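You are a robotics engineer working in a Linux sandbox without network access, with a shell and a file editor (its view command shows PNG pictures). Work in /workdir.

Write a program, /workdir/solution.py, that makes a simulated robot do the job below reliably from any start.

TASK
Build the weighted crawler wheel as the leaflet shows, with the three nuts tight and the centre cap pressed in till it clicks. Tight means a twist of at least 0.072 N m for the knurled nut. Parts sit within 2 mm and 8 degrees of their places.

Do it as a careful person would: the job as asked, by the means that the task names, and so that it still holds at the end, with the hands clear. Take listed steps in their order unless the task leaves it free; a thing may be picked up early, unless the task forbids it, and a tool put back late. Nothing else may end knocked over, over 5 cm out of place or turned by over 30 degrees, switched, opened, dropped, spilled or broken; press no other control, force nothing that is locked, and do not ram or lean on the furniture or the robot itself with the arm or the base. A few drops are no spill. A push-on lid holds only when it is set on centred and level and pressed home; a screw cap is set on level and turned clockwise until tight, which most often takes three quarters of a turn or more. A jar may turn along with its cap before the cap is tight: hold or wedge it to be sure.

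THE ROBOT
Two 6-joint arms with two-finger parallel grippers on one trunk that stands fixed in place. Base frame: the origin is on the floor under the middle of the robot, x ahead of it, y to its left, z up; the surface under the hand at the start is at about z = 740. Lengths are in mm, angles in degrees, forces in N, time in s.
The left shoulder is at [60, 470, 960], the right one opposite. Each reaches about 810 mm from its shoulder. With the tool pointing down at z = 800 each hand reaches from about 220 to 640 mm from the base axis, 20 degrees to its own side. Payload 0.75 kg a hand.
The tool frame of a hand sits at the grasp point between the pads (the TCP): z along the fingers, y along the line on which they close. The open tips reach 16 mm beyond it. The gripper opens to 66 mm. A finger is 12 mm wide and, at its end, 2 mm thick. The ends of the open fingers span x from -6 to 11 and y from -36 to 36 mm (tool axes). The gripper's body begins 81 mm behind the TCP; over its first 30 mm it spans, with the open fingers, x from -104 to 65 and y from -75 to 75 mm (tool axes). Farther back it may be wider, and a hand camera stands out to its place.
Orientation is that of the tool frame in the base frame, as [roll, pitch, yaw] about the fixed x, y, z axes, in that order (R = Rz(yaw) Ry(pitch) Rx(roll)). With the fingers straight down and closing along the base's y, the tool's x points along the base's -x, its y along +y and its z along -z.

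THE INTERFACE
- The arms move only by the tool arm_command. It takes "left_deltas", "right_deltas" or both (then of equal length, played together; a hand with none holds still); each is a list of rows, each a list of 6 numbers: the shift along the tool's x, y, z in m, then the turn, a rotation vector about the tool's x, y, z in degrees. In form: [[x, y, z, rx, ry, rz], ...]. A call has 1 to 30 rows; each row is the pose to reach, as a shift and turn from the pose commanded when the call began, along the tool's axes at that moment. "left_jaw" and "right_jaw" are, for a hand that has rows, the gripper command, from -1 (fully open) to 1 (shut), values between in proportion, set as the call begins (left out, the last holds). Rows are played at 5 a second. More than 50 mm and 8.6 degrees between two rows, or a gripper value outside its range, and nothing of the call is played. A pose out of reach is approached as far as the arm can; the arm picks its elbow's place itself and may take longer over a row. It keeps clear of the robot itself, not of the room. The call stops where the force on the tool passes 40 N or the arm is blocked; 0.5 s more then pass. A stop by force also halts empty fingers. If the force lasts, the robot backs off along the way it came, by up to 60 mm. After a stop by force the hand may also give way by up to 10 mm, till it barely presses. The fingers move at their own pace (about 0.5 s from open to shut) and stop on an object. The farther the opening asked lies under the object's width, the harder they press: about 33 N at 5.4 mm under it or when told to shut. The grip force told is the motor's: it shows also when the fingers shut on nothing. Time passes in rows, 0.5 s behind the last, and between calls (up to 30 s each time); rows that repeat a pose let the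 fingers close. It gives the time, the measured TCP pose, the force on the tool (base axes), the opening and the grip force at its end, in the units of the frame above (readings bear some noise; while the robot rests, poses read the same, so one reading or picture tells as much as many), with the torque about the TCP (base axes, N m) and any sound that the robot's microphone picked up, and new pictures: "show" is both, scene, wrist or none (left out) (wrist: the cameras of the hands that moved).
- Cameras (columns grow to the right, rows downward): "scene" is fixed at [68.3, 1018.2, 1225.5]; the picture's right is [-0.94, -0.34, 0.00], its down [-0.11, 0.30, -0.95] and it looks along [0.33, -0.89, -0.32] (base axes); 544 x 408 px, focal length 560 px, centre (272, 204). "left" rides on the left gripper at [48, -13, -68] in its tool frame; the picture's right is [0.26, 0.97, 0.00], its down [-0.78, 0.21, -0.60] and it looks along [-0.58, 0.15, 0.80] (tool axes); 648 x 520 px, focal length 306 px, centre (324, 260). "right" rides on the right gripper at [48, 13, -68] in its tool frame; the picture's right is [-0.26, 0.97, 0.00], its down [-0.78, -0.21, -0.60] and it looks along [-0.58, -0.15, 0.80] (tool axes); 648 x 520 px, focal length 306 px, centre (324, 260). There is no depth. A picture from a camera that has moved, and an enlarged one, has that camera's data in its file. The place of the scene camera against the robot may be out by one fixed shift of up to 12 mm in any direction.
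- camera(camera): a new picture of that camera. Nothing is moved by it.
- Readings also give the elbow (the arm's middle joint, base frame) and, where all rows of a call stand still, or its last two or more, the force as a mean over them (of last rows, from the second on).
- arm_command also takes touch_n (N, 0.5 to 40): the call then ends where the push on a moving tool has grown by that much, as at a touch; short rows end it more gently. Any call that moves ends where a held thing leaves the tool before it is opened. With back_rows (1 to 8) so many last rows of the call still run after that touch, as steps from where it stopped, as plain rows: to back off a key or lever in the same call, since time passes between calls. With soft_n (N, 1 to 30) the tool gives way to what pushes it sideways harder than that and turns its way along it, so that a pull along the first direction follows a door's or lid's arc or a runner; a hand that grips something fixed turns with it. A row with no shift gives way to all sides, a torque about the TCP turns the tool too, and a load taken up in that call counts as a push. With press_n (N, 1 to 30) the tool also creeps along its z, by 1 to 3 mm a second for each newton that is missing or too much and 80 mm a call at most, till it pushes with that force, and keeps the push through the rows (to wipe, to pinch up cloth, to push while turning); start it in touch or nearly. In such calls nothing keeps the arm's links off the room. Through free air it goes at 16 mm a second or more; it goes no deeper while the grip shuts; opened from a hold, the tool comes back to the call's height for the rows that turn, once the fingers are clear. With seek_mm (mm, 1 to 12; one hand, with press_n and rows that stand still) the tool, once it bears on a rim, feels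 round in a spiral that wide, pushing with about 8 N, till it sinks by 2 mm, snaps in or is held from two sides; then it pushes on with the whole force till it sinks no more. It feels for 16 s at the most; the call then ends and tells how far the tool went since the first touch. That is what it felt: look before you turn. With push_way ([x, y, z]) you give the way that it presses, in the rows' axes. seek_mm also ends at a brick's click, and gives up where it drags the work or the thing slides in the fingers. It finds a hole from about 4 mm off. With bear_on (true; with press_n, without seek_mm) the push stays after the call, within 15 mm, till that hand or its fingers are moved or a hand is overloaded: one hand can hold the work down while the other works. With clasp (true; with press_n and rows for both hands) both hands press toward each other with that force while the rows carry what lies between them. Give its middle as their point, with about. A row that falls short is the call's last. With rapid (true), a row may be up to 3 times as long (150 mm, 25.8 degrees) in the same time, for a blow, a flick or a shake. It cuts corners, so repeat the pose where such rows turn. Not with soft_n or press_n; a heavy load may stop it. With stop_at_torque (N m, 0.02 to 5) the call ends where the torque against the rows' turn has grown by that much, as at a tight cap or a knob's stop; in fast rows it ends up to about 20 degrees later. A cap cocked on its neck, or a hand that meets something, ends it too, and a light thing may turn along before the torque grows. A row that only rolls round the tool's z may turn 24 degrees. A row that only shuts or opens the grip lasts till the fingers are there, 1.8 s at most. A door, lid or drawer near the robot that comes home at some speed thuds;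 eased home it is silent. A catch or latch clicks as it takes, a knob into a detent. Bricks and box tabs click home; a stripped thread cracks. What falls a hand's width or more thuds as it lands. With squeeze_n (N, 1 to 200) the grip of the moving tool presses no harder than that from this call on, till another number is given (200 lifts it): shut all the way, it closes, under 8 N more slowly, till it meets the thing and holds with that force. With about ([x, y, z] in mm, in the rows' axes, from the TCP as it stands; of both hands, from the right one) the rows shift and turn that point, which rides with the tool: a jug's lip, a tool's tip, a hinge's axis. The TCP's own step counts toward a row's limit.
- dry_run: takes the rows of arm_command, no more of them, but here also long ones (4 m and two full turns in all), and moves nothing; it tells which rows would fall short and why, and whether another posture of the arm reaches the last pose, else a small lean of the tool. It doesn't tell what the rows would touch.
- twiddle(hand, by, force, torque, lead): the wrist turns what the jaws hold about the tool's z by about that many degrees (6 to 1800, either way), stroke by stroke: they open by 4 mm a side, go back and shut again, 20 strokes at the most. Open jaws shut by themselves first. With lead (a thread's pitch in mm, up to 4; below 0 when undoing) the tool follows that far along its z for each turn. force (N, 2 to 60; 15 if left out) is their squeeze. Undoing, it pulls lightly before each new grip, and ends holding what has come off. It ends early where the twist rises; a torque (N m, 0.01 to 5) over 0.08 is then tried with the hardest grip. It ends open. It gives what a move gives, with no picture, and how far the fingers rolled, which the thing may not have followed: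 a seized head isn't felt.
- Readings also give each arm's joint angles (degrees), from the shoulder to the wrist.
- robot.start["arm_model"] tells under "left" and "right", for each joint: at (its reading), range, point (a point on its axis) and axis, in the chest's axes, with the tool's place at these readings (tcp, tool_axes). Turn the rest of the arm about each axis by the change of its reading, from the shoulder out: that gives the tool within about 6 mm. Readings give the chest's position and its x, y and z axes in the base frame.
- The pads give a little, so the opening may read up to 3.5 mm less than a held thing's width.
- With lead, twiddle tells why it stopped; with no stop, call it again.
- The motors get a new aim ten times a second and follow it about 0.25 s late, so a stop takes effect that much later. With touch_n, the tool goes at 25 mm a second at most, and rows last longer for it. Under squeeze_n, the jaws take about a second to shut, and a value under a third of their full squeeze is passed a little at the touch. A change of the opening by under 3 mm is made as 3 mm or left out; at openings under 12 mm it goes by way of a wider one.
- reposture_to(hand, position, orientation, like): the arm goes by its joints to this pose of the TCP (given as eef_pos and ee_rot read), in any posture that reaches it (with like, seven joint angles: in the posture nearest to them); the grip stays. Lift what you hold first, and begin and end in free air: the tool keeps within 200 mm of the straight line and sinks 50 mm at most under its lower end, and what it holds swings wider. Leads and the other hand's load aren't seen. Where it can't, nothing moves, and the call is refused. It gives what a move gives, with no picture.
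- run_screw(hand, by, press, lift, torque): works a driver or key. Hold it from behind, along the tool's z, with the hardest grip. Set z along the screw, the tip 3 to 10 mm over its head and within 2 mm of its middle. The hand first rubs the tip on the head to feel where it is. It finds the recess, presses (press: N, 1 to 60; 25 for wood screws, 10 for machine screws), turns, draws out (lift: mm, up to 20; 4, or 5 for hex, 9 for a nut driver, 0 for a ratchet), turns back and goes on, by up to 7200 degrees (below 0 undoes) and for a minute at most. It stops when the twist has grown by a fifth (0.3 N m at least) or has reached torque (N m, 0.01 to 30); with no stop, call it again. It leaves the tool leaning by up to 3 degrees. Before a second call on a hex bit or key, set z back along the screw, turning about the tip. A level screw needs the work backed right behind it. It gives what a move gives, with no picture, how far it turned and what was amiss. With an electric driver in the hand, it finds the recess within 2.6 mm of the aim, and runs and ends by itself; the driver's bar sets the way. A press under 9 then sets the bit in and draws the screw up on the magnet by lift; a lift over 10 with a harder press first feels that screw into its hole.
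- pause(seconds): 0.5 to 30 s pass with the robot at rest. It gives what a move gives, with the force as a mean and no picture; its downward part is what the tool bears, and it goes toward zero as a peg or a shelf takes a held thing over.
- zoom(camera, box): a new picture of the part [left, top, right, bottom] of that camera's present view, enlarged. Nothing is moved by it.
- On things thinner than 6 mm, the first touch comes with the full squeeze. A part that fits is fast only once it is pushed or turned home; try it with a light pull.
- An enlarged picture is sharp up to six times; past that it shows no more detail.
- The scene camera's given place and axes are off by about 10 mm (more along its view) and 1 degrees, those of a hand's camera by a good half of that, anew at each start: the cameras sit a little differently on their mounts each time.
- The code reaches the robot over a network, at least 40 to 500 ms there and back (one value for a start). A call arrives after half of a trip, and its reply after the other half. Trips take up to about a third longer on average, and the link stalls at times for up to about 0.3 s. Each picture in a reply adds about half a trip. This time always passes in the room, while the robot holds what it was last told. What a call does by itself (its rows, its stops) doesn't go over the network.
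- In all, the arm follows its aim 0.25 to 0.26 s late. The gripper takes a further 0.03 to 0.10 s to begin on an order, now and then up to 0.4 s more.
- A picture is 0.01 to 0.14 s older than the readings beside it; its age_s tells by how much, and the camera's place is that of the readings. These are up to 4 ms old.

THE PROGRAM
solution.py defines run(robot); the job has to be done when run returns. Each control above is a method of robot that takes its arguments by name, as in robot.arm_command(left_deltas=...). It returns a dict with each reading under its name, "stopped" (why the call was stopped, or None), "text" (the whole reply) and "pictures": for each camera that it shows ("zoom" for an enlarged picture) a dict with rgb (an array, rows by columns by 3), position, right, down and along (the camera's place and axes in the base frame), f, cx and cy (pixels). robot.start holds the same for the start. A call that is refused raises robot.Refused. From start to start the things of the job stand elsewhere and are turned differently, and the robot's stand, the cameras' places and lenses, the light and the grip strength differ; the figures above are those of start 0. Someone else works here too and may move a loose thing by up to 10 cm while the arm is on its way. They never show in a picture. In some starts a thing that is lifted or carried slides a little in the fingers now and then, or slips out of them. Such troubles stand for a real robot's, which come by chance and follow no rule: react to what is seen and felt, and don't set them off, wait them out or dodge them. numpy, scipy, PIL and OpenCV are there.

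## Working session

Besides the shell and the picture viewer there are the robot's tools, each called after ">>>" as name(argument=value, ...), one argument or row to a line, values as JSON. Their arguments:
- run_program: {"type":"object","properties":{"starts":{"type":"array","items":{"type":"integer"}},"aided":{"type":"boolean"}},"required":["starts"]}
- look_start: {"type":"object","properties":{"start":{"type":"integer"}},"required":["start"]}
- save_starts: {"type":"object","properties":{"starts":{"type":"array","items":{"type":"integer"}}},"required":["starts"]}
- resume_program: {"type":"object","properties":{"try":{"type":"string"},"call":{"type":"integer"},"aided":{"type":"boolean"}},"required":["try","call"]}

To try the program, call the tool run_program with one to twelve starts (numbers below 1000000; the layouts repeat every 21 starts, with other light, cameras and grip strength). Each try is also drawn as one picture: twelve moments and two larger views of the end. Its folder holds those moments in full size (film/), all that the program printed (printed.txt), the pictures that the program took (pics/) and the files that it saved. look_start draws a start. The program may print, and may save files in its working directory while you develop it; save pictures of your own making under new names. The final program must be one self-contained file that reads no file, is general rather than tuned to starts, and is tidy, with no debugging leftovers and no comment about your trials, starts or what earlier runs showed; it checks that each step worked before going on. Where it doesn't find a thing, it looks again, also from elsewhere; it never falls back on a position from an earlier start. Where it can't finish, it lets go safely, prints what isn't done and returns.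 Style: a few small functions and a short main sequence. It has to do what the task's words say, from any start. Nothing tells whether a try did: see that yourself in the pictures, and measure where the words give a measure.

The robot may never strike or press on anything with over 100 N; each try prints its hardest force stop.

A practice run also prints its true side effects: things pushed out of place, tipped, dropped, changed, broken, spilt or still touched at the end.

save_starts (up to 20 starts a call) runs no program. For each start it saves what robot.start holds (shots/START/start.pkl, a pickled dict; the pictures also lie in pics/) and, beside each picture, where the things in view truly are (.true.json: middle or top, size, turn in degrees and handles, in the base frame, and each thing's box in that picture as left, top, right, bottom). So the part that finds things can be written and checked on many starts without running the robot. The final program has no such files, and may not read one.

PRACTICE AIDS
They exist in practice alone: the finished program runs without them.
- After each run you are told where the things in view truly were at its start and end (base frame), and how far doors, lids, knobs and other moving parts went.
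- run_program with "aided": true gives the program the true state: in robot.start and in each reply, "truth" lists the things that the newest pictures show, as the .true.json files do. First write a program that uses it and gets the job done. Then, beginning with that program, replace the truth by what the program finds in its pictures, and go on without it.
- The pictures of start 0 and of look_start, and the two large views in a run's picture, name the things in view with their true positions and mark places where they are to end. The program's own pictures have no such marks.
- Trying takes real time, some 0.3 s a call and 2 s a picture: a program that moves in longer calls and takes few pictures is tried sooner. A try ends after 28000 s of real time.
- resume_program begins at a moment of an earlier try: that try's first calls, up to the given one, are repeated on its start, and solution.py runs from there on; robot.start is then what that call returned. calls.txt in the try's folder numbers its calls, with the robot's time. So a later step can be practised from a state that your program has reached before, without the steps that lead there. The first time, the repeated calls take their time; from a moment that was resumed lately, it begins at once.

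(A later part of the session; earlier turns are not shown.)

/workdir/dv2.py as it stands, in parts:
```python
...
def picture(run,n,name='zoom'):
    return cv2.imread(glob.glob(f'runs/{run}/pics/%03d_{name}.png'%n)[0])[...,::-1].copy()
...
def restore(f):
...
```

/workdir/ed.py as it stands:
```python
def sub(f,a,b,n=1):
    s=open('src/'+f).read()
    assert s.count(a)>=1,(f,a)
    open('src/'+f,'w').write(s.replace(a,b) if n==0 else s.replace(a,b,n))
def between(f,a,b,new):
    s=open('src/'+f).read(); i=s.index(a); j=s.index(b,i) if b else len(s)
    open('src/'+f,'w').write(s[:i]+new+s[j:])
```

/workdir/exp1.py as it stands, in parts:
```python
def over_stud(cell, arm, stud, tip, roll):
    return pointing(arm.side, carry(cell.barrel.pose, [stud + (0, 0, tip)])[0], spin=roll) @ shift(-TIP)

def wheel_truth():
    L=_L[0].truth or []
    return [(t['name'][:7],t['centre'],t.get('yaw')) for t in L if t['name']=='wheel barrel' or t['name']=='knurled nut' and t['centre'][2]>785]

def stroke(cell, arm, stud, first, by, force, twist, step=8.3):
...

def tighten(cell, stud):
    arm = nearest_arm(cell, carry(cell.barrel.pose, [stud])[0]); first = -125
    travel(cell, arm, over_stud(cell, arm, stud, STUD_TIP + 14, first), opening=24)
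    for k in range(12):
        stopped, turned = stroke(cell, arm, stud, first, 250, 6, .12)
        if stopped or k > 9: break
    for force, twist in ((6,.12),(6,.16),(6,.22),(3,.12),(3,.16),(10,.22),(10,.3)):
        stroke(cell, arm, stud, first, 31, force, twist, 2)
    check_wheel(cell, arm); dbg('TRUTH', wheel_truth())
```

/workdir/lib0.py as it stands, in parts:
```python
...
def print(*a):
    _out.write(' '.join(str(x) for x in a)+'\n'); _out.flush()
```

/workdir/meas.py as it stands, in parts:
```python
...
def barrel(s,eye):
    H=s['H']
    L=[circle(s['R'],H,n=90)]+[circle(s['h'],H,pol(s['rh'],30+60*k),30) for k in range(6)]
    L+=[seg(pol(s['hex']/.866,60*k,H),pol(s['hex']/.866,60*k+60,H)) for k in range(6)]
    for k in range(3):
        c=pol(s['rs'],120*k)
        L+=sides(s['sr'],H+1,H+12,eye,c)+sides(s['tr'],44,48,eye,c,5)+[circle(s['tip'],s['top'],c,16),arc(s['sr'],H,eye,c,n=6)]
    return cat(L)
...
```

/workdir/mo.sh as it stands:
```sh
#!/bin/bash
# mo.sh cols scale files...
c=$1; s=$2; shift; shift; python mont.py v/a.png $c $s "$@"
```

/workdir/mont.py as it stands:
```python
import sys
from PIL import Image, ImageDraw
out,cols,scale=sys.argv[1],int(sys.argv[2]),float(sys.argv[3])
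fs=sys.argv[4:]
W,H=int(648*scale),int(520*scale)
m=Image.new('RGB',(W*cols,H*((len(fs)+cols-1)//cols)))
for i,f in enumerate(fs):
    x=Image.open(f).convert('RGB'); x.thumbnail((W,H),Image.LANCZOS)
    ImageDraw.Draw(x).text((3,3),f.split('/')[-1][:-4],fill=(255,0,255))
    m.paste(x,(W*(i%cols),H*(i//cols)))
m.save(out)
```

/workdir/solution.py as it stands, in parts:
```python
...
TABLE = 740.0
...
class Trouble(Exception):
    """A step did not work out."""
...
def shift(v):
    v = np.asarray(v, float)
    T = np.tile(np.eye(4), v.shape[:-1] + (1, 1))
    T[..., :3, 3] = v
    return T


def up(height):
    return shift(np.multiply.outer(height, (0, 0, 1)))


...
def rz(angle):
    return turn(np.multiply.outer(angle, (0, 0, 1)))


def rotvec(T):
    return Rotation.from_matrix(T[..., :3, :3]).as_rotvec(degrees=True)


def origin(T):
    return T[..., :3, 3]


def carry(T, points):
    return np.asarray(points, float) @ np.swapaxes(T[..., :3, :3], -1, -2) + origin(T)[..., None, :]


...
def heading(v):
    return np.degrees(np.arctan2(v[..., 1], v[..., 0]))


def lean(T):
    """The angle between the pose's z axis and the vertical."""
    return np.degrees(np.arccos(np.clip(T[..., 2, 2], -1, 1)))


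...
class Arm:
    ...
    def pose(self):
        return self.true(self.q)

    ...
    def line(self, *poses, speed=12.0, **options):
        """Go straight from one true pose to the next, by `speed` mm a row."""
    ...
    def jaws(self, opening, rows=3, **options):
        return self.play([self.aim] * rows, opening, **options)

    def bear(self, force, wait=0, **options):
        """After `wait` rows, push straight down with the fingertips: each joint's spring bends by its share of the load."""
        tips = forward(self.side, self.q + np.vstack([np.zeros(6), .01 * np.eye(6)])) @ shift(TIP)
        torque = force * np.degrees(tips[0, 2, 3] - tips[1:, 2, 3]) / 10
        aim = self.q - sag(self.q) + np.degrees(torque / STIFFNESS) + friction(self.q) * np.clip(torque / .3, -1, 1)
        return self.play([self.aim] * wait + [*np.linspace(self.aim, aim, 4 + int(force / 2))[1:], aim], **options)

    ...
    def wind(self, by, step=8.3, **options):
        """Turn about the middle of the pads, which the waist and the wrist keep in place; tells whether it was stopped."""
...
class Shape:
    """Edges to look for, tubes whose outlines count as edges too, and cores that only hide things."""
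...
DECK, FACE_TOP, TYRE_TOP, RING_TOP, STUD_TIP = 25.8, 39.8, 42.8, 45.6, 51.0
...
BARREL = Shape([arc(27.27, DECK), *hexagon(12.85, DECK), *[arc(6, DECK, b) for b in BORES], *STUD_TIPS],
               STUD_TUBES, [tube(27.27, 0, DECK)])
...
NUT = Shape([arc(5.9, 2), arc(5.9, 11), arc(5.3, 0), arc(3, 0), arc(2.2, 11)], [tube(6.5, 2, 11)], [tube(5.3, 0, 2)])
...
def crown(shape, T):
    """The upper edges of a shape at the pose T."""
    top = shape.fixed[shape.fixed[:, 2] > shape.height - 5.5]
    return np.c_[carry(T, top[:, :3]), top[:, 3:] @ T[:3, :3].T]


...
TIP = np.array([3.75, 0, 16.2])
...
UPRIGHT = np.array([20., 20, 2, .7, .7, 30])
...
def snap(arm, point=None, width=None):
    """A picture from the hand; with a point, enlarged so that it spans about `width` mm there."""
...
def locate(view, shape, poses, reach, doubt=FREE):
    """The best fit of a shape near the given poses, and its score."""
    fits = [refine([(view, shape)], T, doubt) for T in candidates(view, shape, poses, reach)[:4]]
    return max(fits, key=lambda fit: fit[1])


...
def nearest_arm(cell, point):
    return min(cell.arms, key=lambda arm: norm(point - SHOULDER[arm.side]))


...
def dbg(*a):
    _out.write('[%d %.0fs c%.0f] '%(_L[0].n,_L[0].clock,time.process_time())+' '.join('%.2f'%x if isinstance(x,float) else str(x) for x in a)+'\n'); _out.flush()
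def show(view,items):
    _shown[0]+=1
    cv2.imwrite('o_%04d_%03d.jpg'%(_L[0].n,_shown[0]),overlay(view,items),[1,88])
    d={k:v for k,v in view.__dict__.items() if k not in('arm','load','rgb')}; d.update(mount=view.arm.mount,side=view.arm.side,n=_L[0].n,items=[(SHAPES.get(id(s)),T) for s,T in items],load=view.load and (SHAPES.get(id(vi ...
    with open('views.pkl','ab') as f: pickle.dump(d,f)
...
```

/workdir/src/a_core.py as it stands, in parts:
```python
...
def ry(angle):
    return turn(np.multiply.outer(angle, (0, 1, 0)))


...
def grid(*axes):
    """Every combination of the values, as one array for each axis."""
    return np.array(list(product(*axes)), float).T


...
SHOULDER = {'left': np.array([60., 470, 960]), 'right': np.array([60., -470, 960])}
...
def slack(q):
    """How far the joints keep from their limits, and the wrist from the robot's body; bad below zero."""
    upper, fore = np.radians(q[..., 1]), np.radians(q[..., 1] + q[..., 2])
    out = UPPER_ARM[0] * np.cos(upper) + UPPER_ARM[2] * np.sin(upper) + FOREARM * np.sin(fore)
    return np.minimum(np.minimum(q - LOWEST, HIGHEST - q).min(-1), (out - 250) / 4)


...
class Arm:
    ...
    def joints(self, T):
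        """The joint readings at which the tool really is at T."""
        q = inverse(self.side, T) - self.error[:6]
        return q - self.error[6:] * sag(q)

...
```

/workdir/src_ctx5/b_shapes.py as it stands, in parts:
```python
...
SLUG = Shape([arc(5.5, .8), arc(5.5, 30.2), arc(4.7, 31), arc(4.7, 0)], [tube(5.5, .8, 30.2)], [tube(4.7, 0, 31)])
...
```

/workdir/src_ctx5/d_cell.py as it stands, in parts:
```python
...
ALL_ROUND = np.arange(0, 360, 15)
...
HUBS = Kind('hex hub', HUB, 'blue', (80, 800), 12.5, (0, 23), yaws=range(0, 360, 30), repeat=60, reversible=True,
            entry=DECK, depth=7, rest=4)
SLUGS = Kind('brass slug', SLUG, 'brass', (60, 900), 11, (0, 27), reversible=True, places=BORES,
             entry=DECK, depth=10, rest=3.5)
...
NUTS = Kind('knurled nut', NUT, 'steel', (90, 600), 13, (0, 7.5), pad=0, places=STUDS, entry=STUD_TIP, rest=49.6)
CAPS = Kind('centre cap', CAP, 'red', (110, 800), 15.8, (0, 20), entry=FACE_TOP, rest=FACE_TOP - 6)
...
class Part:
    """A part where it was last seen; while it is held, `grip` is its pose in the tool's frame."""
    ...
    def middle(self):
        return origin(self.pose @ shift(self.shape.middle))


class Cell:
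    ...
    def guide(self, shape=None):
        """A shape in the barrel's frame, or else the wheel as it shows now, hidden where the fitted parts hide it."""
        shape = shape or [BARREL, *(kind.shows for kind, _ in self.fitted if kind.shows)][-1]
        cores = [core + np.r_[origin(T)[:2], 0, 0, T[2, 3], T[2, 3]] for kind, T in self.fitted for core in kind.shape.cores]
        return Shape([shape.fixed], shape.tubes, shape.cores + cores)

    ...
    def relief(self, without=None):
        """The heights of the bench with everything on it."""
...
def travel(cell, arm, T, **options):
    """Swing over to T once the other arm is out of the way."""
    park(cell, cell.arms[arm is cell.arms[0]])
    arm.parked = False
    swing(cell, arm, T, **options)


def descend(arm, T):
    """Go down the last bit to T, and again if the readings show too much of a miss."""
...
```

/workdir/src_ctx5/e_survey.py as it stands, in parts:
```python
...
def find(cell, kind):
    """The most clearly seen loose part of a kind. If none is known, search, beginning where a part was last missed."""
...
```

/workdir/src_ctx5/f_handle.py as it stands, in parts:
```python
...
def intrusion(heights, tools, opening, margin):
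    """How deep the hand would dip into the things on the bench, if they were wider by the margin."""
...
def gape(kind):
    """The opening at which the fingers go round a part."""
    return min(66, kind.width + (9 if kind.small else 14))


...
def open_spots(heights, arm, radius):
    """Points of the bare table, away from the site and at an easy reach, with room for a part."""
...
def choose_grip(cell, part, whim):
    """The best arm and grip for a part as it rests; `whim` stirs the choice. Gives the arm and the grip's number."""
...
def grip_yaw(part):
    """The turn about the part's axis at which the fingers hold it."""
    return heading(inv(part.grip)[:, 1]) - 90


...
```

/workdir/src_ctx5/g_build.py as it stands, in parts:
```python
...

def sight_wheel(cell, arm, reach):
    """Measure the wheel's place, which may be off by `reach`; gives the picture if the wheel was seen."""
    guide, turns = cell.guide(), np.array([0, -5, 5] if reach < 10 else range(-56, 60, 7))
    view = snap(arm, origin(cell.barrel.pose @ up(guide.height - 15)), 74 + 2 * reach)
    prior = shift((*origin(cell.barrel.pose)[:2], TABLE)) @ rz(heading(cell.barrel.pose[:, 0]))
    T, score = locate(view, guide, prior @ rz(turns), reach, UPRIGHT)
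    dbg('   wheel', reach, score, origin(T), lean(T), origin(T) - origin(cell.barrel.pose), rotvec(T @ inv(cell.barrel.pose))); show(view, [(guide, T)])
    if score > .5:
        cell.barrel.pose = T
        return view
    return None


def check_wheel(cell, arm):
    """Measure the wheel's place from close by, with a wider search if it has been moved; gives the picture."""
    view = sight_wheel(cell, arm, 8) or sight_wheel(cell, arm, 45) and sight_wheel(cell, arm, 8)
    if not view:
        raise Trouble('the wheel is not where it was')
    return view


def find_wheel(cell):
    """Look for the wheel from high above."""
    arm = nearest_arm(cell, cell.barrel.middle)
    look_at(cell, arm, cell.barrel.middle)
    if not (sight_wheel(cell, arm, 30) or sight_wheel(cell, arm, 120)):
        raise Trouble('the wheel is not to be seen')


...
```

```bash
cd /workdir; ls -d runs/031*; grep -E "STROKE|TRUTH|shut|!!|Trace|Error" runs/031*/dbg.txt | sed -E 's/ c[0-9]+\]/]/' | cut -c1-190
```

```text
runs/031_start105
[388 856s] TRUTH [('wheel b', [335.0, 3.0, 765.0], -47.0), ('knurled', [352.0, 19.0, 795.0], -112.0)]
[390 862s]    shut 11.80 [-1.03  0.03  0.86] [5.6, -9.5, 10.5]
[391 870s] STROKE 6 0.12 False 248.57 11.80 [0.58 1.3  0.14] [-5.2, 8.6, 8.2] [-0.4, -0.17, 0.06]
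[394 875s] TRUTH [('wheel b', [334.0, 4.0, 765.0], -46.0), ('knurled', [351.0, 20.0, 795.0], 0.0)]
[397 884s]    shut 11.20 [-0.85  0.67 -0.06] [-2.0, 4.4, 9.3]
[398 892s] STROKE 6 0.12 False 248.90 11.20 [-0.26  2.   -0.86] [2.2, -3.0, 8.9] [0.18, 0.0, -0.01]
[401 897s] TRUTH [('wheel b', [333.0, 5.0, 765.0], -44.0), ('knurled', [349.0, 21.0, 794.0], 111.0)]
[403 903s]    shut 11.80 [-0.56  0.47  0.02] [-3.9, 5.9, 7.8]
[404 910s] STROKE 6 0.12 False 248.70 11.80 [ 0.61  1.74 -0.68] [-2.3, 5.8, 9.6] [-0.4, -0.19, 0.07]
[407 916s] TRUTH [('wheel b', [333.0, 6.0, 765.0], -42.0), ('knurled', [348.0, 23.0, 794.0], -138.0)]
[409 922s]    shut 11.20 [-0.74 -0.68  0.17] [3.3, -4.7, 9.3]
[410 930s] STROKE 6 0.12 False 248.52 11.20 [ 2.16  1.48 -0.62] [-0.7, 2.1, 9.9] [-0.36, -0.25, 0.05]
[413 935s] TRUTH [('wheel b', [332.0, 6.0, 765.0], -42.0), ('knurled', [348.0, 23.0, 793.0], -24.0)]
[415 942s]    shut 11.80 [-0.94 -0.1  -0.  ] [3.9, -7.1, 13.6]
[416 953s] STROKE 6 0.12 False 248.77 11.80 [ 0.69  1.1  -0.71] [-4.6, 6.9, 9.8] [-0.28, -0.38, -0.05]
[419 959s] TRUTH [('wheel b', [331.0, 6.0, 765.0], -40.0), ('knurled', [346.0, 24.0, 793.0], 88.0)]
[421 965s]    shut 11.20 [-0.08 -0.85  0.04] [-1.3, 1.7, 11.0]
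[422 974s] STROKE 6 0.12 False 248.63 11.20 [ 2.55  0.73 -0.87] [3.6, -3.3, 10.8] [-0.08, 0.12, 0.04]
[425 979s] TRUTH [('wheel b', [331.0, 7.0, 765.0], -41.0), ('knurled', [346.0, 24.0, 792.0], -159.0)]
[429 990s]    shut 11.80 [ 0.63  0.56 -0.86] [5.6, -9.9, 12.3]
[430 1001s] STROKE 6 0.12 False 248.35 11.80 [ 1.19  1.42 -1.96] [1.2, -2.2, 12.1] [-0.3, -0.07, 0.07]
[433 1007s] TRUTH [('wheel b', [332.0, 7.0, 765.0], -40.0), ('knurled', [347.0, 25.0, 792.0], -49.0)]
[435 1013s]    shut 11.20 [-0.46  0.14 -0.35] [5.9, -8.9, 11.1]
[436 1022s] STROKE 6 0.12 False 248.72 11.20 [ 0.62  1.34 -1.25] [-1.4, 2.0, 9.3] [-0.13, -0.19, -0.02]
[439 1028s] TRUTH [('wheel b', [331.0, 8.0, 765.0], -39.0), ('knurled', [346.0, 26.0, 792.0], 66.0)]
[441 1034s]    shut 11.80 [-0.76  0.07  0.74] [6.0, -9.9, 13.5]
[442 1041s] STROKE 6 0.12 True 113.04 11.20 [-0.45  3.13 -0.71] [3.5, -6.7, 2.1] [0.32, 0.18, -0.11]
[445 1045s] TRUTH [('wheel b', [328.0, 11.0, 765.0], -48.0), ('knurled', [345.0, 27.0, 791.0], -22.0)]
[449 1056s]    shut 11.80 [ 0.14 -0.7   0.62] [-5.3, 9.1, 8.5]
[450 1061s] STROKE 6 0.12 False 29.06 11.20 [-0.72  0.32 -0.19] [-1.9, 0.8, 7.2] [0.16, 0.04, 0.09]
[453 1065s] TRUTH [('wheel b', [327.0, 13.0, 765.0], -52.0), ('knurled', [345.0, 27.0, 791.0], -27.0)]
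[458 1078s]    shut 11.80 [-0.45 -0.68 -1.04] [-1.6, 3.1, 8.0]
[459 1083s] STROKE 6 0.16 False 29.72 11.20 [-0.9   0.37 -1.67] [-1.0, 2.4, 7.2] [0.2, 0.08, -0.02]
[462 1087s] TRUTH [('wheel b', [325.0, 14.0, 765.0], -57.0), ('knurled', [345.0, 27.0, 791.0], -33.0)]
[467 1100s]    shut 11.50 [0.37 0.75 0.61] [0.4, -1.4, 6.3]
[468 1107s] STROKE 6 0.22 False 28.96 11.50 [-2.    1.01  0.42] [1.3, -0.8, 8.7] [0.34, 0.11, 0.08]
[473 1111s] TRUTH [('wheel b', [319.0, 24.0, 765.0], -82.0), ('knurled', [342.0, 27.0, 791.0], -62.0)]
[476 1121s]    shut 11.80 [-0.38 -0.28 -0.36] [3.9, -6.6, 6.3]
[477 1127s] STROKE 3 0.12 False 28.68 11.20 [-0.82  0.92 -0.86] [-8.5, 11.9, 3.8] [-0.31, -0.18, 0.11]
[480 1131s] TRUTH [('wheel b', [318.0, 28.0, 765.0], -90.0), ('knurled', [341.0, 28.0, 791.0], -71.0)]
[483 1139s]    shut 11.80 [-0.01 -1.19  0.08] [-0.5, -0.5, 5.3]
[484 1146s] STROKE 3 0.16 False 29.11 11.80 [-1.39 -0.64  0.19] [-6.9, 10.6, 2.7] [-0.28, -0.23, 0.11]
[487 1150s] TRUTH [('wheel b', [320.0, 38.0, 765.0], -118.0), ('knurled', [341.0, 27.0, 791.0], -100.0)]
[490 1158s]    shut 0.00 [-2.14  3.49 -5.82] [6.4, -8.7, 8.3]
[491 1162s] STROKE 10 0.22 False 29.39 0.00 [-2.26  3.95 -5.91] [-6.8, 10.3, 6.5] [-0.31, -0.16, 0.04]
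[496 1166s] TRUTH [('wheel b', [324.0, 31.0, 765.0], -124.0), ('knurled', [343.0, 19.0, 791.0], -106.0)]
[500 1180s]    shut 11.80 [ 0.52 -0.64  0.16] [7.5, -11.6, 13.6]
[501 1185s] STROKE 10 0.30 False 27.93 11.20 [-0.39  1.15 -1.04] [3.4, -4.5, 12.9] [0.15, 0.33, 0.23]
[504 1189s] TRUTH [('wheel b', [325.0, 34.0, 765.0], -129.0), ('knurled', [342.0, 19.0, 791.0], -113.0)]
```

```bash
cd /workdir && grep -E '^\[(47[0-3]|48[7-9]|49[0-6]) ' runs/031*/dbg.txt | cut -c1-170; ls runs/031_start105/o_* | tail -8; ./mo.sh 3 .62 $(ls runs/031_start105/o_0388* runs/031_start105/o_0445* runs/031_start105/o_047[1-3]* runs/031_start105/o_0487*)
```

```text
[471 1111s c6]    wheel 8 0.44 [317.8   25.46 740.74] 0.38 [-6.07  9.57 -0.12] [-0.2   0.36  4.92]
[472 1111s c7]    wheel 45 0.86 [317.92  25.82 740.58] 0.20 [-5.96  9.92 -0.28] [  0.07   0.07 -24.48]
[473 1111s c7]    wheel 8 0.73 [317.88  25.78 740.54] 0.29 [-0.03 -0.04 -0.03] [ 0.09  0.03 -0.15]
[473 1111s c7] TRUTH [('wheel b', [319.0, 24.0, 765.0], -82.0), ('knurled', [342.0, 27.0, 791.0], -62.0)]
[487 1150s c7]    wheel 8 0.53 [318.89  38.63 740.77] 0.83 [2.36 9.15 0.4 ] [-1.    0.45  2.59]
[487 1150s c8] TRUTH [('wheel b', [320.0, 38.0, 765.0], -118.0), ('knurled', [341.0, 27.0, 791.0], -100.0)]
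[488 1153s c8]       descend [-0.53 -1.36  2.97]
[489 1155s c8]       descend [-0.23 -0.82  1.16]
[490 1158s c8]    shut 0.00 [-2.14  3.49 -5.82] [6.4, -8.7, 8.3]
[491 1162s c8] STROKE 10 0.22 False 29.39 0.00 [-2.26  3.95 -5.91] [-6.8, 10.3, 6.5] [-0.31, -0.16, 0.04]
[494 1166s c8]    wheel 8 0.43 [322.81  32.52 740.8 ] 0.16 [ 3.92 -6.11  0.02] [ 0.87 -0.42 -5.  ]
[495 1166s c8]    wheel 45 0.88 [322.48  32.59 740.17] 0.08 [ 3.58 -6.03 -0.61] [  0.58  -0.69 -35.91]
[496 1166s c9]    wheel 8 0.76 [322.56  32.58 740.18] 0.18 [ 0.08 -0.01  0.01] [ 0.   -0.1  -0.14]
[496 1166s c9] TRUTH [('wheel b', [324.0, 31.0, 765.0], -124.0), ('knurled', [343.0, 19.0, 791.0], -106.0)]
runs/031_start105/o_0472_014.jpg
runs/031_start105/o_0473_015.jpg
runs/031_start105/o_0480_016.jpg
runs/031_start105/o_0487_017.jpg
runs/031_start105/o_0494_018.jpg
runs/031_start105/o_0495_019.jpg
runs/031_start105/o_0496_020.jpg
runs/031_start105/o_0504_021.jpg
```

View /workdir/v/a.png

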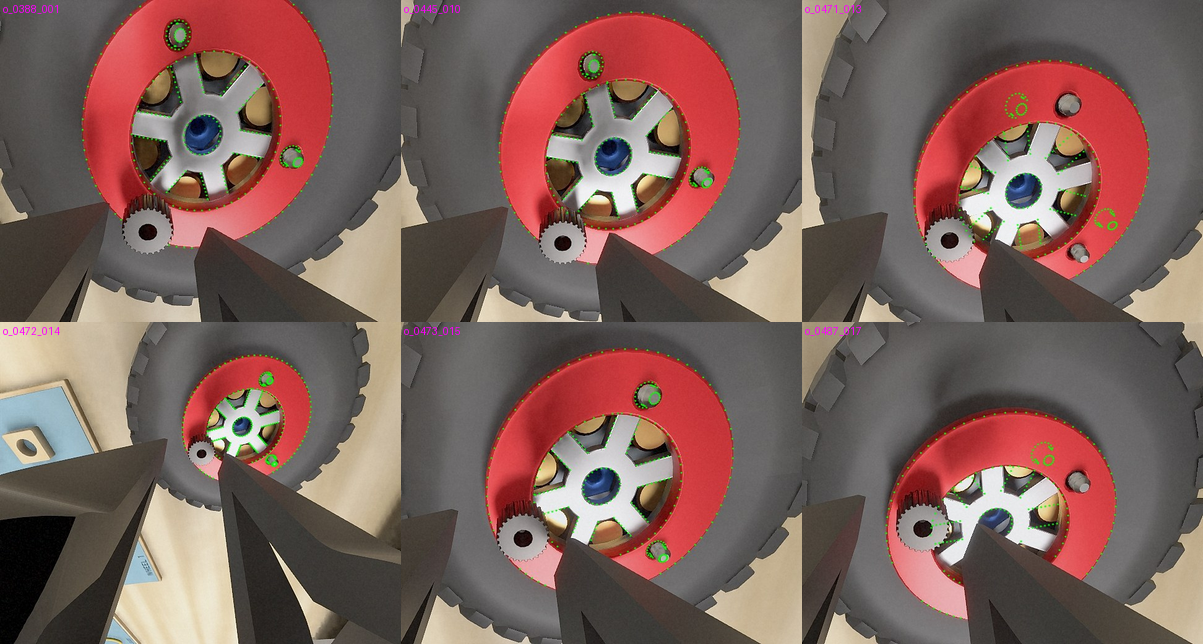

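```bash
cd /workdir && python - <<'E'
exec(open('ed.py').read())
between('g_build.py','def sight_wheel','def find_wheel','''def sight_wheel(cell, arm, reach):
    """Measure the wheel's place, which may be off by `reach`; gives the picture if the wheel was seen within that."""
    guide, turns = cell.guide(), np.arange(-21, 22, 7) if reach < 10 else np.arange(-56, 60, 7)
    view = snap(arm, origin(cell.barrel.pose @ up(guide.height - 15)), 74 + 2 * reach)
    prior = shift((*origin(cell.barrel.pose)[:2], TABLE)) @ rz(heading(cell.barrel.pose[:, 0]))
    T, score = locate(view, guide, prior @ rz(turns), reach, UPRIGHT)
    dbg('   wheel', reach, score, origin(T), lean(T), origin(T) - origin(cell.barrel.pose), rotvec(T @ inv(cell.barrel.pose))); show(view, [(guide, T)])
    if score > .5 and norm(origin(T - prior)[:2]) < reach:
        cell.barrel.pose = T
        return view
    return None


def check_wheel(cell, arm):
    """Measure the wheel's place from close by, with a wider search if it has been moved; gives the picture."""
    view = sight_wheel(cell, arm, 7) or sight_wheel(cell, arm, 45) and sight_wheel(cell, arm, 7)
    if not view:
        raise Trouble('the wheel is not where it was')
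    return view


''')
sub('d_cell.py','''        shape = shape or [BARREL, *(kind.shows for kind, _ in self.fitted if kind.shows)][-1]
''','''        nuts = [crown(NUT, T) for kind, T in self.fitted if kind is NUTS and not shape]
        shape = shape or [BARREL, *(kind.shows for kind, _ in self.fitted if kind.shows)][-1]
''')
sub('d_cell.py','Shape([shape.fixed], shape.tubes','Shape([shape.fixed, *nuts], shape.tubes')
E
python - <<'E'
s=open('/workdir/exp1.py').read()
i=s.index('def tighten')
s=s[:i]+'''def tighten(cell, stud):
    arm = nearest_arm(cell, carry(cell.barrel.pose, [stud])[0]); first = -125
    travel(cell, arm, over_stud(cell, arm, stud, STUD_TIP + 14, first), opening=24)
    for k in range(8):
        stopped, turned = stroke(cell, arm, stud, first, 250, 6, .12)
        cell.fitted[-1] = NUTS, cell.fitted[-1][1] @ up(-turned / 360 * .7)
    check_wheel(cell, arm); dbg('TRUTH', wheel_truth())
    tool = over_stud(cell, arm, stud, RING_TOP + 6, first)
    descend(arm, tool)
    arm.jaws(0, rows=4)
    for force, twist, step, by in [(12,.03,3,91),(12,.03,3,91),(12,.05,3,31),(12,.07,3,31),(12,.09,3,31),(12,.12,3,31),(12,.12,3,31),(12,.15,3,31),(12,.15,6,31),(12,.2,6,31),(16,.2,3,31)]:
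        r = arm.bear(force); start = arm.q[5]
        stopped = arm.wind(by, step, stop_at_torque=twist)
        snap(arm)
        dbg('STROKE', force, twist, step, stopped, arm.q[5] - start, arm.opening, origin((arm.pose - tool) @ shift(TIP)), r[arm.side + '_ft_force'][2], wheel_truth())
    arm.line(*[arm.pose] * 3, up(12) @ arm.pose, opening=24)
'''
open('/workdir/exp1.py','w').write(s)
E
./mk.sh 15 runs/030_start105/ck_*s14.txt; cat exp1.py >> solution.py; python -m py_compile solution.py
```

```text
1624 solution.py
```

>>> resume_program(
  try="030_start105",
  call=385,
  aided=true,
)

```text
start 105: the program ran to its end; ended at 1134 s after 94 calls; force stops 0; side effects: none; picture: runs/032_start105/film.png
truly, at the start (base frame, mm): wheel barrel middle [568.0, -83.0, 765.0], turned -81.0 degrees; brass slug middle [506.0, 118.0, 762.0], turned -89.0 degrees; brass slug middle [533.0, -192.0, 755.0], turned 91.0 degrees; brass slug middle [550.0, 63.0, 762.0], turned 147.0 degrees; brass slug middle [514.0, -154.0, 755.0], turned 52.0 degrees; brass slug middle [584.0, 31.0, 762.0], turned 30.0 degrees; brass slug middle [477.0, -70.0, 755.0], turned -99.0 degrees; hex hub middle [600.0, 144.0, 760.0], turned 173.0 degrees; spoked face middle [466.0, 282.0, 747.0], turned -108.0 degrees; crawler tyre middle [590.0, -288.0, 768.0], turned -86.0 degrees; bead ring middle [464.0, -288.0, 757.0], turned -92.0 degrees; knurled nut middle [436.0, -503.0, 745.0], turned 152.0 degrees; knurled nut middle [316.0, -277.0, 745.0], turned 169.0 degrees; knurled nut middle [279.0, -330.0, 745.0], turned -46.0 degrees; centre cap middle [437.0, -445.0, 755.0], turned 78.0 degrees; wheel weight board middle [536.0, 108.0, 747.0], turned -89.0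 degrees
truly, at the end (base frame, mm): wheel barrel middle [342.0, 47.0, 765.0], turned -178.0 degrees; brass slug middle [334.0, 32.0, 759.0], turned 107.0 degrees; brass slug middle [325.0, 47.0, 759.0], turned -15.0 degrees; brass slug middle [352.0, 33.0, 759.0], turned 40.0 degrees; brass slug middle [333.0, 62.0, 759.0], turned -128.0 degrees; brass slug middle [351.0, 63.0, 759.0], turned -136.0 degrees; brass slug middle [360.0, 48.0, 759.0], turned 128.0 degrees; hex hub middle [343.0, 47.0, 757.0], turned 2.0 degrees; spoked face middle [343.0, 47.0, 773.0], turned 63.0 degrees; crawler tyre middle [343.0, 47.0, 762.0], turned 142.0 degrees; bead ring middle [343.0, 47.0, 783.0], turned -177.0 degrees; knurled nut middle [436.0, -503.0, 745.0], turned 152.0 degrees; knurled nut middle [343.0, 24.0, 791.0], turned 161.0 degrees; knurled nut middle [279.0, -330.0, 745.0], turned -46.0 degrees; centre cap middle [439.0, -443.0, 755.0], turned 51.0 degrees; wheel tyre board middle [530.0, -345.0, 747.0], turned -92.0 degrees
The wheel is built.
```

```bash
cd /workdir; ls -d runs/032*; grep -E "STROKE|TRUTH|!!|Trace|Error| wheel " runs/032*/dbg.txt | sed -E 's/ c[0-9]+\]/]/' | cut -c1-190 | tail -19
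```

```text
runs/032_start105
[427 984s]    wheel 7 0.72 [332.6    5.6  741.17] 0.18 [ 0.16  0.09 -0.24] [ 0.05  0.21 -0.62]
[427 984s] TRUTH [('wheel b', [334.0, 4.0, 765.0], -46.0), ('knurled', [351.0, 20.0, 793.0], -159.0)]
[430 998s] STROKE 6 0.12 False 248.43 11.80 [2.87 0.43 0.12] [-0.7, 3.9, 8.3] [-0.46, -0.12, 0.08]
[433 1003s]    wheel 7 0.72 [332.68   5.51 741.1 ] 0.19 [ 0.07 -0.09 -0.07] [-0.01  0.01 -0.32]
[433 1003s] TRUTH [('wheel b', [334.0, 4.0, 765.0], -47.0), ('knurled', [351.0, 20.0, 792.0], -48.0)]
[436 1018s] STROKE 6 0.12 False 248.48 11.20 [1.03 0.89 0.1 ] [2.9, -1.3, 11.1] [-0.09, -0.04, 0.01]
[439 1024s]    wheel 7 0.71 [332.21   5.93 740.94] 0.12 [-0.47  0.42 -0.16] [ 0.09 -0.29  0.48]
[439 1024s] TRUTH [('wheel b', [334.0, 5.0, 765.0], -46.0), ('knurled', [350.0, 21.0, 792.0], 66.0)]
[444 1044s] STROKE 12 0.03 3 True 88.20 11.20 [-2.12  2.05 -4.27] 17.60 [('wheel b', [332.0, 5.0, 765.0], -45.0), ('knurled', [349.0, 21.0, 791.0], 3.0)]
[447 1049s] STROKE 12 0.03 3 True 7.66 11.20 [-2.14  2.44 -4.39] 11.80 [('wheel b', [332.0, 5.0, 765.0], -45.0), ('knurled', [349.0, 21.0, 791.0], -4.0)]
[450 1056s] STROKE 12 0.05 3 True 14.92 11.20 [-1.86  2.79 -4.72] 15.50 [('wheel b', [332.0, 6.0, 765.0], -46.0), ('knurled', [349.0, 22.0, 791.0], -17.0)]
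[453 1065s] STROKE 12 0.07 3 False 28.79 11.50 [-1.46  3.7  -6.02] 15.40 [('wheel b', [330.0, 8.0, 765.0], -53.0), ('knurled', [349.0, 22.0, 791.0], -38.0)]
[456 1074s] STROKE 12 0.09 3 False 28.69 11.50 [-0.79  3.99 -6.6 ] 13.80 [('wheel b', [329.0, 9.0, 765.0], -57.0), ('knurled', [348.0, 22.0, 791.0], -66.0)]
[459 1082s] STROKE 12 0.12 3 False 28.78 11.50 [-2.33  2.58 -6.77] 14.30 [('wheel b', [324.0, 15.0, 765.0], -74.0), ('knurled', [346.0, 21.0, 791.0], -93.0)]
[462 1087s] STROKE 12 0.12 3 True 1.29 11.50 [-2.55  2.7  -6.58] 14.50 [('wheel b', [323.0, 16.0, 765.0], -77.0), ('knurled', [346.0, 21.0, 791.0], -97.0)]
[465 1095s] STROKE 12 0.15 3 False 28.49 11.50 [-3.85  1.92 -6.73] 15.80 [('wheel b', [321.0, 27.0, 765.0], -104.0), ('knurled', [344.0, 21.0, 791.0], -126.0)]
[468 1102s] STROKE 12 0.15 6 False 28.63 11.50 [-4.19  1.59 -6.5 ] 13.50 [('wheel b', [326.0, 37.0, 766.0], -133.0), ('knurled', [343.0, 22.0, 791.0], -154.0)]
[471 1108s] STROKE 12 0.20 6 False 28.19 11.50 [-4.38  1.45 -6.68] 15.70 [('wheel b', [336.0, 45.0, 765.0], -161.0), ('knurled', [343.0, 23.0, 791.0], 177.0)]
[474 1115s] STROKE 16 0.20 3 True 16.77 11.50 [-4.87  2.78 -6.57] 17.70 [('wheel b', [342.0, 47.0, 766.0], -178.0), ('knurled', [343.0, 24.0, 791.0], 161.0)]
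```

```bash
cd /workdir
f(){ grep -E '^\[' runs/030_start$1/dbg.txt | awk -F'[][ ]' -v a=$2 -v b=$3 '$2>=a && $2<=b' | grep -vE "descend|opened|TROUBLE there" | sed -E 's/ [0-9]+s c[0-9]+\]/]/' | cut -c1-175; }; f 109 224 234; echo; f 117 653 660; echo; f 118 712 719; echo; f 110 228 237; echo ...; f 110 305 360
```

```text
[225]    wheel 8 0.81 [336.98  -0.36 740.12] 0.23 [ 0.27  0.14 -0.34] [ 0.13  0.   -0.24]
[225]    sits brass slug 0.82 0.17 740.12 0.23 T [333.0, 18.0, 759.0] d4 tilt 0 yaw -104.0
[225]    SITS brass slug True
[226] ==== checkpoint s7 476.90
[226] grip for brass slug left 99.28 direct False tilt 24.79 [-49.39  28.04 122.95  61.08  22.27  73.53]
[229]    observe brass slug left 0.83 0.83 [392.51 222.02 745.82] [2.44 0.57 1.71] 89.74 T [389.0, 221.0, 745.0] d4 tilt 90 yaw -89.0
[229] grip for brass slug left 95.18 direct False tilt 25.26 [-49.24  27.93 122.89  61.94  22.45  72.83]
[233]    shut 9.50

[653] ==== checkpoint s19 1457.40
[653] grip for centre cap right 86.98 direct False tilt 29.32 [ 15.87  22.68 137.91 100.29  20.57  42.51]
[656]    observe centre cap right 0.84 0.84 [ 380.12 -283.66  748.3 ] [1.96 5.82 0.31] 91.43 T [377.0, -290.0, 748.0] d7 tilt 90 yaw 59.0
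[656] grip for centre cap right 86.04 direct False tilt 31.43 [ 16.01  23.47 138.1  107.05  22.38  36.02]
[659]    shut 14.50

[712] ==== checkpoint s19 1581.50
[712] grip for centre cap right 237.29 direct False tilt 34.78 [ 28.38  60.42  55.45  20.45  32.64 -19.8 ]
[715]    observe centre cap right 0.89 0.89 [ 619.82 -108.25  748.17] [-0.32  1.49  0.26] 89.93 T [618.0, -110.0, 748.0] d3 tilt 90 yaw -136.0
[715] grip for centre cap right 233.23 direct False tilt 35.07 [ 28.5   60.37  55.63  20.67  32.23 -19.94]
[718]    shut 14.50

[228] ==== checkpoint s6 441.30
[228] grip for brass slug left 68.39 direct False tilt 15.00 [-31.62  59.24  46.67  -0.69  57.9   -0.69]
[230]    observe brass slug left 0.80 0.80 [593.21 141.93 761.14] [-1.5  -1.37 -0.14] 0.50 T [598.0, 138.0, 762.0] d6 tilt 0 yaw -52.0
[230] grip for brass slug left 67.22 direct False tilt 15.00 [-31.82  59.09  47.01  -0.61  57.72  -1.01]
[233]    shut 9.50
[234] put [488.  72. 740.] 0.00 [-42.96  49.53  67.1   -1.3   47.11   1.16]
[235]    # arm_command stopped in row 4 (left hand): the held thing left the tool; the commanded pose is now the measured one ['stopped in row 4 (left hand): the held thing le
[235] !!!! TROUBLE the left arm was stopped (stopped in row 4 (left hand): the held thing left the tool; the commanded pose is now the measured one) Traceback (most recent cal
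[237]    observe brass slug left 0.36 -0.36 [540.81  94.46 745.15] [33.88 16.03 -0.35] 86.99 T [556.0, 84.0, 746.0] d18 tilt 90 yaw 136.0
...
[307]    wheel 8 0.82 [333.23   0.53 741.38] 0.71 [-0.21  0.62  0.14] [0.16 0.06 0.38]
[307]    sits brass slug 0.94 0.01 741.38 0.71 T [342.0, 15.0, 759.0] d5 tilt 0 yaw 32.0
[307]    SITS brass slug True
[308] ==== checkpoint s9 592.50
[311]    observe brass slug left 0.82 0.82 [551.04  87.73 741.94] [  4.06  -4.48 -13.06] 93.14 T [556.0, 84.0, 746.0] d7 tilt 90 yaw 136.0
[311] grip for brass slug left 112.99 direct False tilt 26.20 [-46.91  61.61  50.87  26.12  55.58  72.21]
[313]    observe brass slug left 0.87 0.87 [552.14  87.42 745.42] [ 1.1  -0.31  3.49] 90.20 T [556.0, 84.0, 746.0] d5 tilt 90 yaw 136.0
[313] grip for brass slug left 263.18 direct False tilt 15.73 [-40.71  59.08  52.34   3.88  52.28  90.87]
[315]    observe brass slug left 0.80 0.80 [552.48  86.97 744.33] [ 0.34 -0.45 -1.09] 92.18 T [556.0, 84.0, 746.0] d5 tilt 90 yaw 136.0
[315] grip for brass slug left 143.09 direct False tilt 27.02 [-47.24  62.33  49.24  27.07  57.06  71.32]
[317]    observe brass slug left 0.87 0.87 [552.17  87.31 745.43] [-0.31  0.34  1.1 ] 90.28 T [556.0, 84.0, 746.0] d5 tilt 90 yaw 136.0
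[317] grip for brass slug left 263.23 direct False tilt 15.70 [-40.69  59.11  52.27   3.77  52.32  90.92]
[319]    observe brass slug left 0.80 0.80 [552.3   86.97 744.57] [ 0.13 -0.34 -0.86] 92.00 T [556.0, 84.0, 746.0] d5 tilt 90 yaw 136.0
[319] grip for brass slug left 157.74 direct False tilt 27.17 [-47.32  62.35  49.21  27.3   57.18  71.1 ]
[321]    observe brass slug left 0.85 0.85 [552.34  87.19 745.13] [0.04 0.22 0.56] 90.28 T [556.0, 84.0, 746.0] d5 tilt 90 yaw 136.0
[321] grip for brass slug left 263.23 direct False tilt 15.71 [-40.68  59.18  52.19   3.74  52.32  91.04]
[321] !!!! TROUBLE the brass slug is not where it was Traceback (most recent call last):
[323]    wheel 30 0.78 [333.17   1.15 740.71] 0.56 [-0.06  0.62 -0.68] [ 0.26 -0.09 -0.07]
[333]    observe brass slug right 0.94 0.94 [553.03  86.6  744.84] [  2.73  10.44 -10.16] 89.82 T [556.0, 84.0, 746.0] d4 tilt 90 yaw 136.0
[333] grip for brass slug left 271.38 direct False tilt 15.00 [-38.23  59.77  50.85  -2.67  53.24 -82.84]
[336]    observe brass slug left 0.84 0.84 [552.39  86.97 744.65] [-0.64  0.37 -0.19] 90.00 T [556.0, 84.0, 746.0] d5 tilt 90 yaw 136.0
[336] grip for brass slug left 267.66 direct False tilt 15.00 [-38.15  59.61  51.22  -3.01  53.06 -82.3 ]
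[341]    shut 9.50
[342] put [475.04  61.12 745.5 ] 90.00 [-44.65  56.45  56.08  -1.17  66.29   1.16]
[344]    grip 0.94 9.50 [-24.52  -0.18  14.34] [-0.03 -0.33  0.65] [0.   0.69 0.65]
[345]    down [ 0.83  0.59 -0.7 ]
[347] grip for brass slug left 223.65 direct False tilt 4.93 [-44.53  52.97  63.79  -1.18  57.06   1.19]
[349]    observe brass slug left 0.86 0.86 [464.62  72.19 744.96] [-0.22 -0.41  0.14] 90.16 T [469.0, 69.0, 746.0] d6 tilt 90 yaw 46.0
[349] grip for brass slug left 223.41 direct False tilt 5.16 [-44.59  52.82  64.1   -1.16  56.67   1.03]
[353]    shut 9.50
[354] put [475.04  61.12 745.5 ] 90.00 [-44.64  52.71  63.82  -1.17  57.15   1.09]
[356]    grip 0.94 9.50 [-22.56   0.06  15.59] [-0.2   0.03 -0.16] [-0.01  0.24 -0.17]
[357]    down [ 0.84 -0.7  -0.29]
[359] grip for brass slug left 223.41 direct False tilt 5.02 [-44.61  53.06  63.54  -1.19  57.13   1.33]
```

```bash
cd /workdir && cat > q14.py <<'E'
exec(open('dv2.py').read())
def dbg(*a): print('  ',*a)
def diag(c,arm):
    part, heights = arm.load, c.relief(without=arm.load)
    spots = open_spots(heights, arm, part.shape.radius); print('spots',len(spots), 'pitch',np.degrees(np.arccos(-part.grip[2,2])), part.grip[:3,2].round(2))
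    number, yaw = grid(range(len(spots)), ALL_ROUND)
    spots = spots[number.astype(int)]
    outward = heading(spots - SHOULDER[arm.side])
    lying = up(part.kind.width / 2) @ ry(-90) @ shift(-part.shape.middle)
    for rest in (np.eye(4), lying):
        poses = shift(spots) @ rz(outward + yaw) @ rest @ rz(-grip_yaw(part))
        tools = poses @ inv(part.grip); q = arm.joints(tools)
        fit = np.flatnonzero((slack(q) > 1) & (slack(arm.joints(up(60) @ tools)) > 0))
        I=intrusion(heights, up(1.5) @ tools[fit], gape(part.kind), 6)
        print('  fit',len(fit),'free',(I==0).sum(),'min',I.min() if len(I) else None, 'yaws',sorted(set(yaw[fit][I==0])))
for s,ck,kind in ((109,7,SLUGS),(117,19,CAPS),(118,19,CAPS)):
    c=restore(f'runs/030_start{s}/ck_*_s{ck}.txt'); p=find(c,kind); a,n=choose_grip(c,p,0); p.grip=inv(kind.grips[n]); a.load=p; a.q=a.joints(p.pose@kind.grips[n]); print(s); diag(c,a)
c=restore('runs/030_start110/ck_*_s9.txt'); p=[p for p in c.loose if p.kind is SLUGS][0]
p.pose=shift((464.6,72.2,745.5))@rz(-44.6)@ry(-90)@shift(-SLUG.middle); a=c.arms[0]; heights=c.relief(without=p)
tools=p.pose@SLUGS.grips; q=a.joints(tools); k=np.flatnonzero((abs(tools[:,2,1])<.1)&(tools[:,2,2]<-.55)&(SLUGS.costs<150)&(slack(q)>0))
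print(np.c_[lean(tools[k]@ry(180)),q[k],SLUGS.costs[k],intrusion(heights,tools[k],20,2)][::3])
print([(p.kind.name,p.middle.round()) for p in c.loose])
E
python q14.py
```

```text
   grip for brass slug left 99.28350474048172 direct False tilt 24.785655434994766 [-49.39  28.04 122.95  61.08  22.27  73.53]
109
spots 200 pitch 65.0 [-0.91 -0.   -0.42]
  fit 2243 free 0 min 1.053101348897485 yaws []
  fit 0 free 0 min None yaws []
   grip for centre cap right 86.90749922897918 direct False tilt 29.321850017485165 [ 15.87  22.68 137.91 100.29  20.57  42.51]
117
spots 200 pitch 60.00000000000002 [-0.87  0.   -0.5 ]
  fit 2656 free 0 min 0.5940803958593506 yaws []
  fit 0 free 0 min None yaws []
   grip for centre cap right 244.99250215652293 direct False tilt 34.77620116286313 [ 28.38  60.42  55.45  20.45  32.64 -19.8 ]
118
spots 200 pitch 125.00000000000001 [-0.82 -0.    0.57]
  fit 0 free 0 min None yaws []
  fit 0 free 0 min None yaws []Traceback (most recent call last):
  File "/workdir/q14.py", line 18, in <module>
    c=restore('runs/030_start110/ck_*_s9.txt'); p=[p for p in c.loose if p.kind is SLUGS][0]
                                                  ~~~~~~~~~~~~~~~~~~~~~~~~~~~~~~~~~~~~~~~^^^
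IndexError: list index out of range
```

```bash
cd /workdir && cat > q15.py <<'E'
exec(open('dv2.py').read())
c=restore('runs/030_start110/ck_*_s9.txt'); p=Part(SLUGS,shift((464.6,72.2,745.5))@rz(-44.6)@ry(-90)@shift(-SLUG.middle)); a=c.arms[0]; heights=c.relief(without=p)
tools=p.pose@SLUGS.grips; q=a.joints(tools); k=np.flatnonzero((abs(tools[:,2,1])<.1)&(tools[:,2,2]<-.55)&(SLUGS.costs<150))
print(np.c_[lean(tools[k]@ry(180)),q[k],slack(q[k]),SLUGS.costs[k],intrusion(heights,tools[k],20,2)][2::3])
print([(p.kind.name,p.middle.round()) for p in c.loose])
for kind in (SLUGS,HUBS,NUTS,CAPS):
    P=np.round(np.degrees(np.arctan2(kind.grips[:,0,2],-kind.grips[:,2,2])))[:72*3].reshape(72,3); C=kind.costs[:72*3].reshape(72,3)
    print(kind.name,[(P[C[:,b]<150,b].min(),P[C[:,b]<150,b].max()) for b in range(3)])
E
python q15.py
```

```text
[[  35.    -44.56   41.01   97.45   -1.79    5.32    1.77   -6.68   75.      1.4 ]
 [  40.    -44.56   40.85  101.13 -179.58    1.92  179.56  -39.58   74.      1.5 ]
 [  45.    -44.55   41.2   104.29 -180.74   10.43  180.72  -40.74   73.      5.18]
 [  50.    -44.55   42.06  106.92 -180.89   18.91  180.87  -40.89   72.     13.47]
 [  55.    -44.54   43.41  108.99 -180.95   27.33  180.93  -40.95   71.     21.75]
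 [  55.    -44.54   44.09  109.67 -180.96   28.69    0.94  -40.96   71.     37.39]
 [  50.    -44.55   42.55  107.83 -180.9    20.31    0.89  -40.9    72.     23.63]
 [  45.    -44.55   41.48  105.42 -180.78   11.85    0.76  -40.78   73.      9.78]
 [  40.    -44.55   40.92  102.48 -180.12    3.35    0.1   -40.12   74.      1.5 ]
 [  35.    -44.56   40.88   99.     -2.      3.88 -178.02  -10.02   75.      1.4 ]
 [  30.    -44.56   41.35   95.02   -1.41   12.39 -178.61  -10.61   76.      1.25]
 [  25.    -44.57   42.32   90.54   -1.29   20.9  -178.74  -10.74   77.      1.05]]
[('tyre', array([ 573., -223.,  763.])), ('bead ring', array([ 457., -193.,  757.])), ('spoked face', array([345., 156., 746.])), ('centre cap', array([ 548., -374.,  749.])), ('knurled nut', array([ 485., -244.,  754.])), ('knurled nut', array([ 504., -309.,  752.])), ('knurled nut', array([ 395., -351.,  744.]))]
brass slug [(np.float64(-55.0), np.float64(65.0)), (np.float64(-55.0), np.float64(65.0)), (np.float64(-55.0), np.float64(65.0))]
hex hub [(np.float64(-55.0), np.float64(60.0)), (np.float64(-50.0), np.float64(60.0)), (np.float64(-50.0), np.float64(60.0))]
knurled nut [(np.float64(-45.0), np.float64(55.0)), (np.float64(-45.0), np.float64(50.0)), (np.float64(-45.0), np.float64(50.0))]
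centre cap [(np.float64(-50.0), np.float64(60.0)), (np.float64(-50.0), np.float64(60.0)), (np.float64(-50.0), np.float64(60.0))]
```

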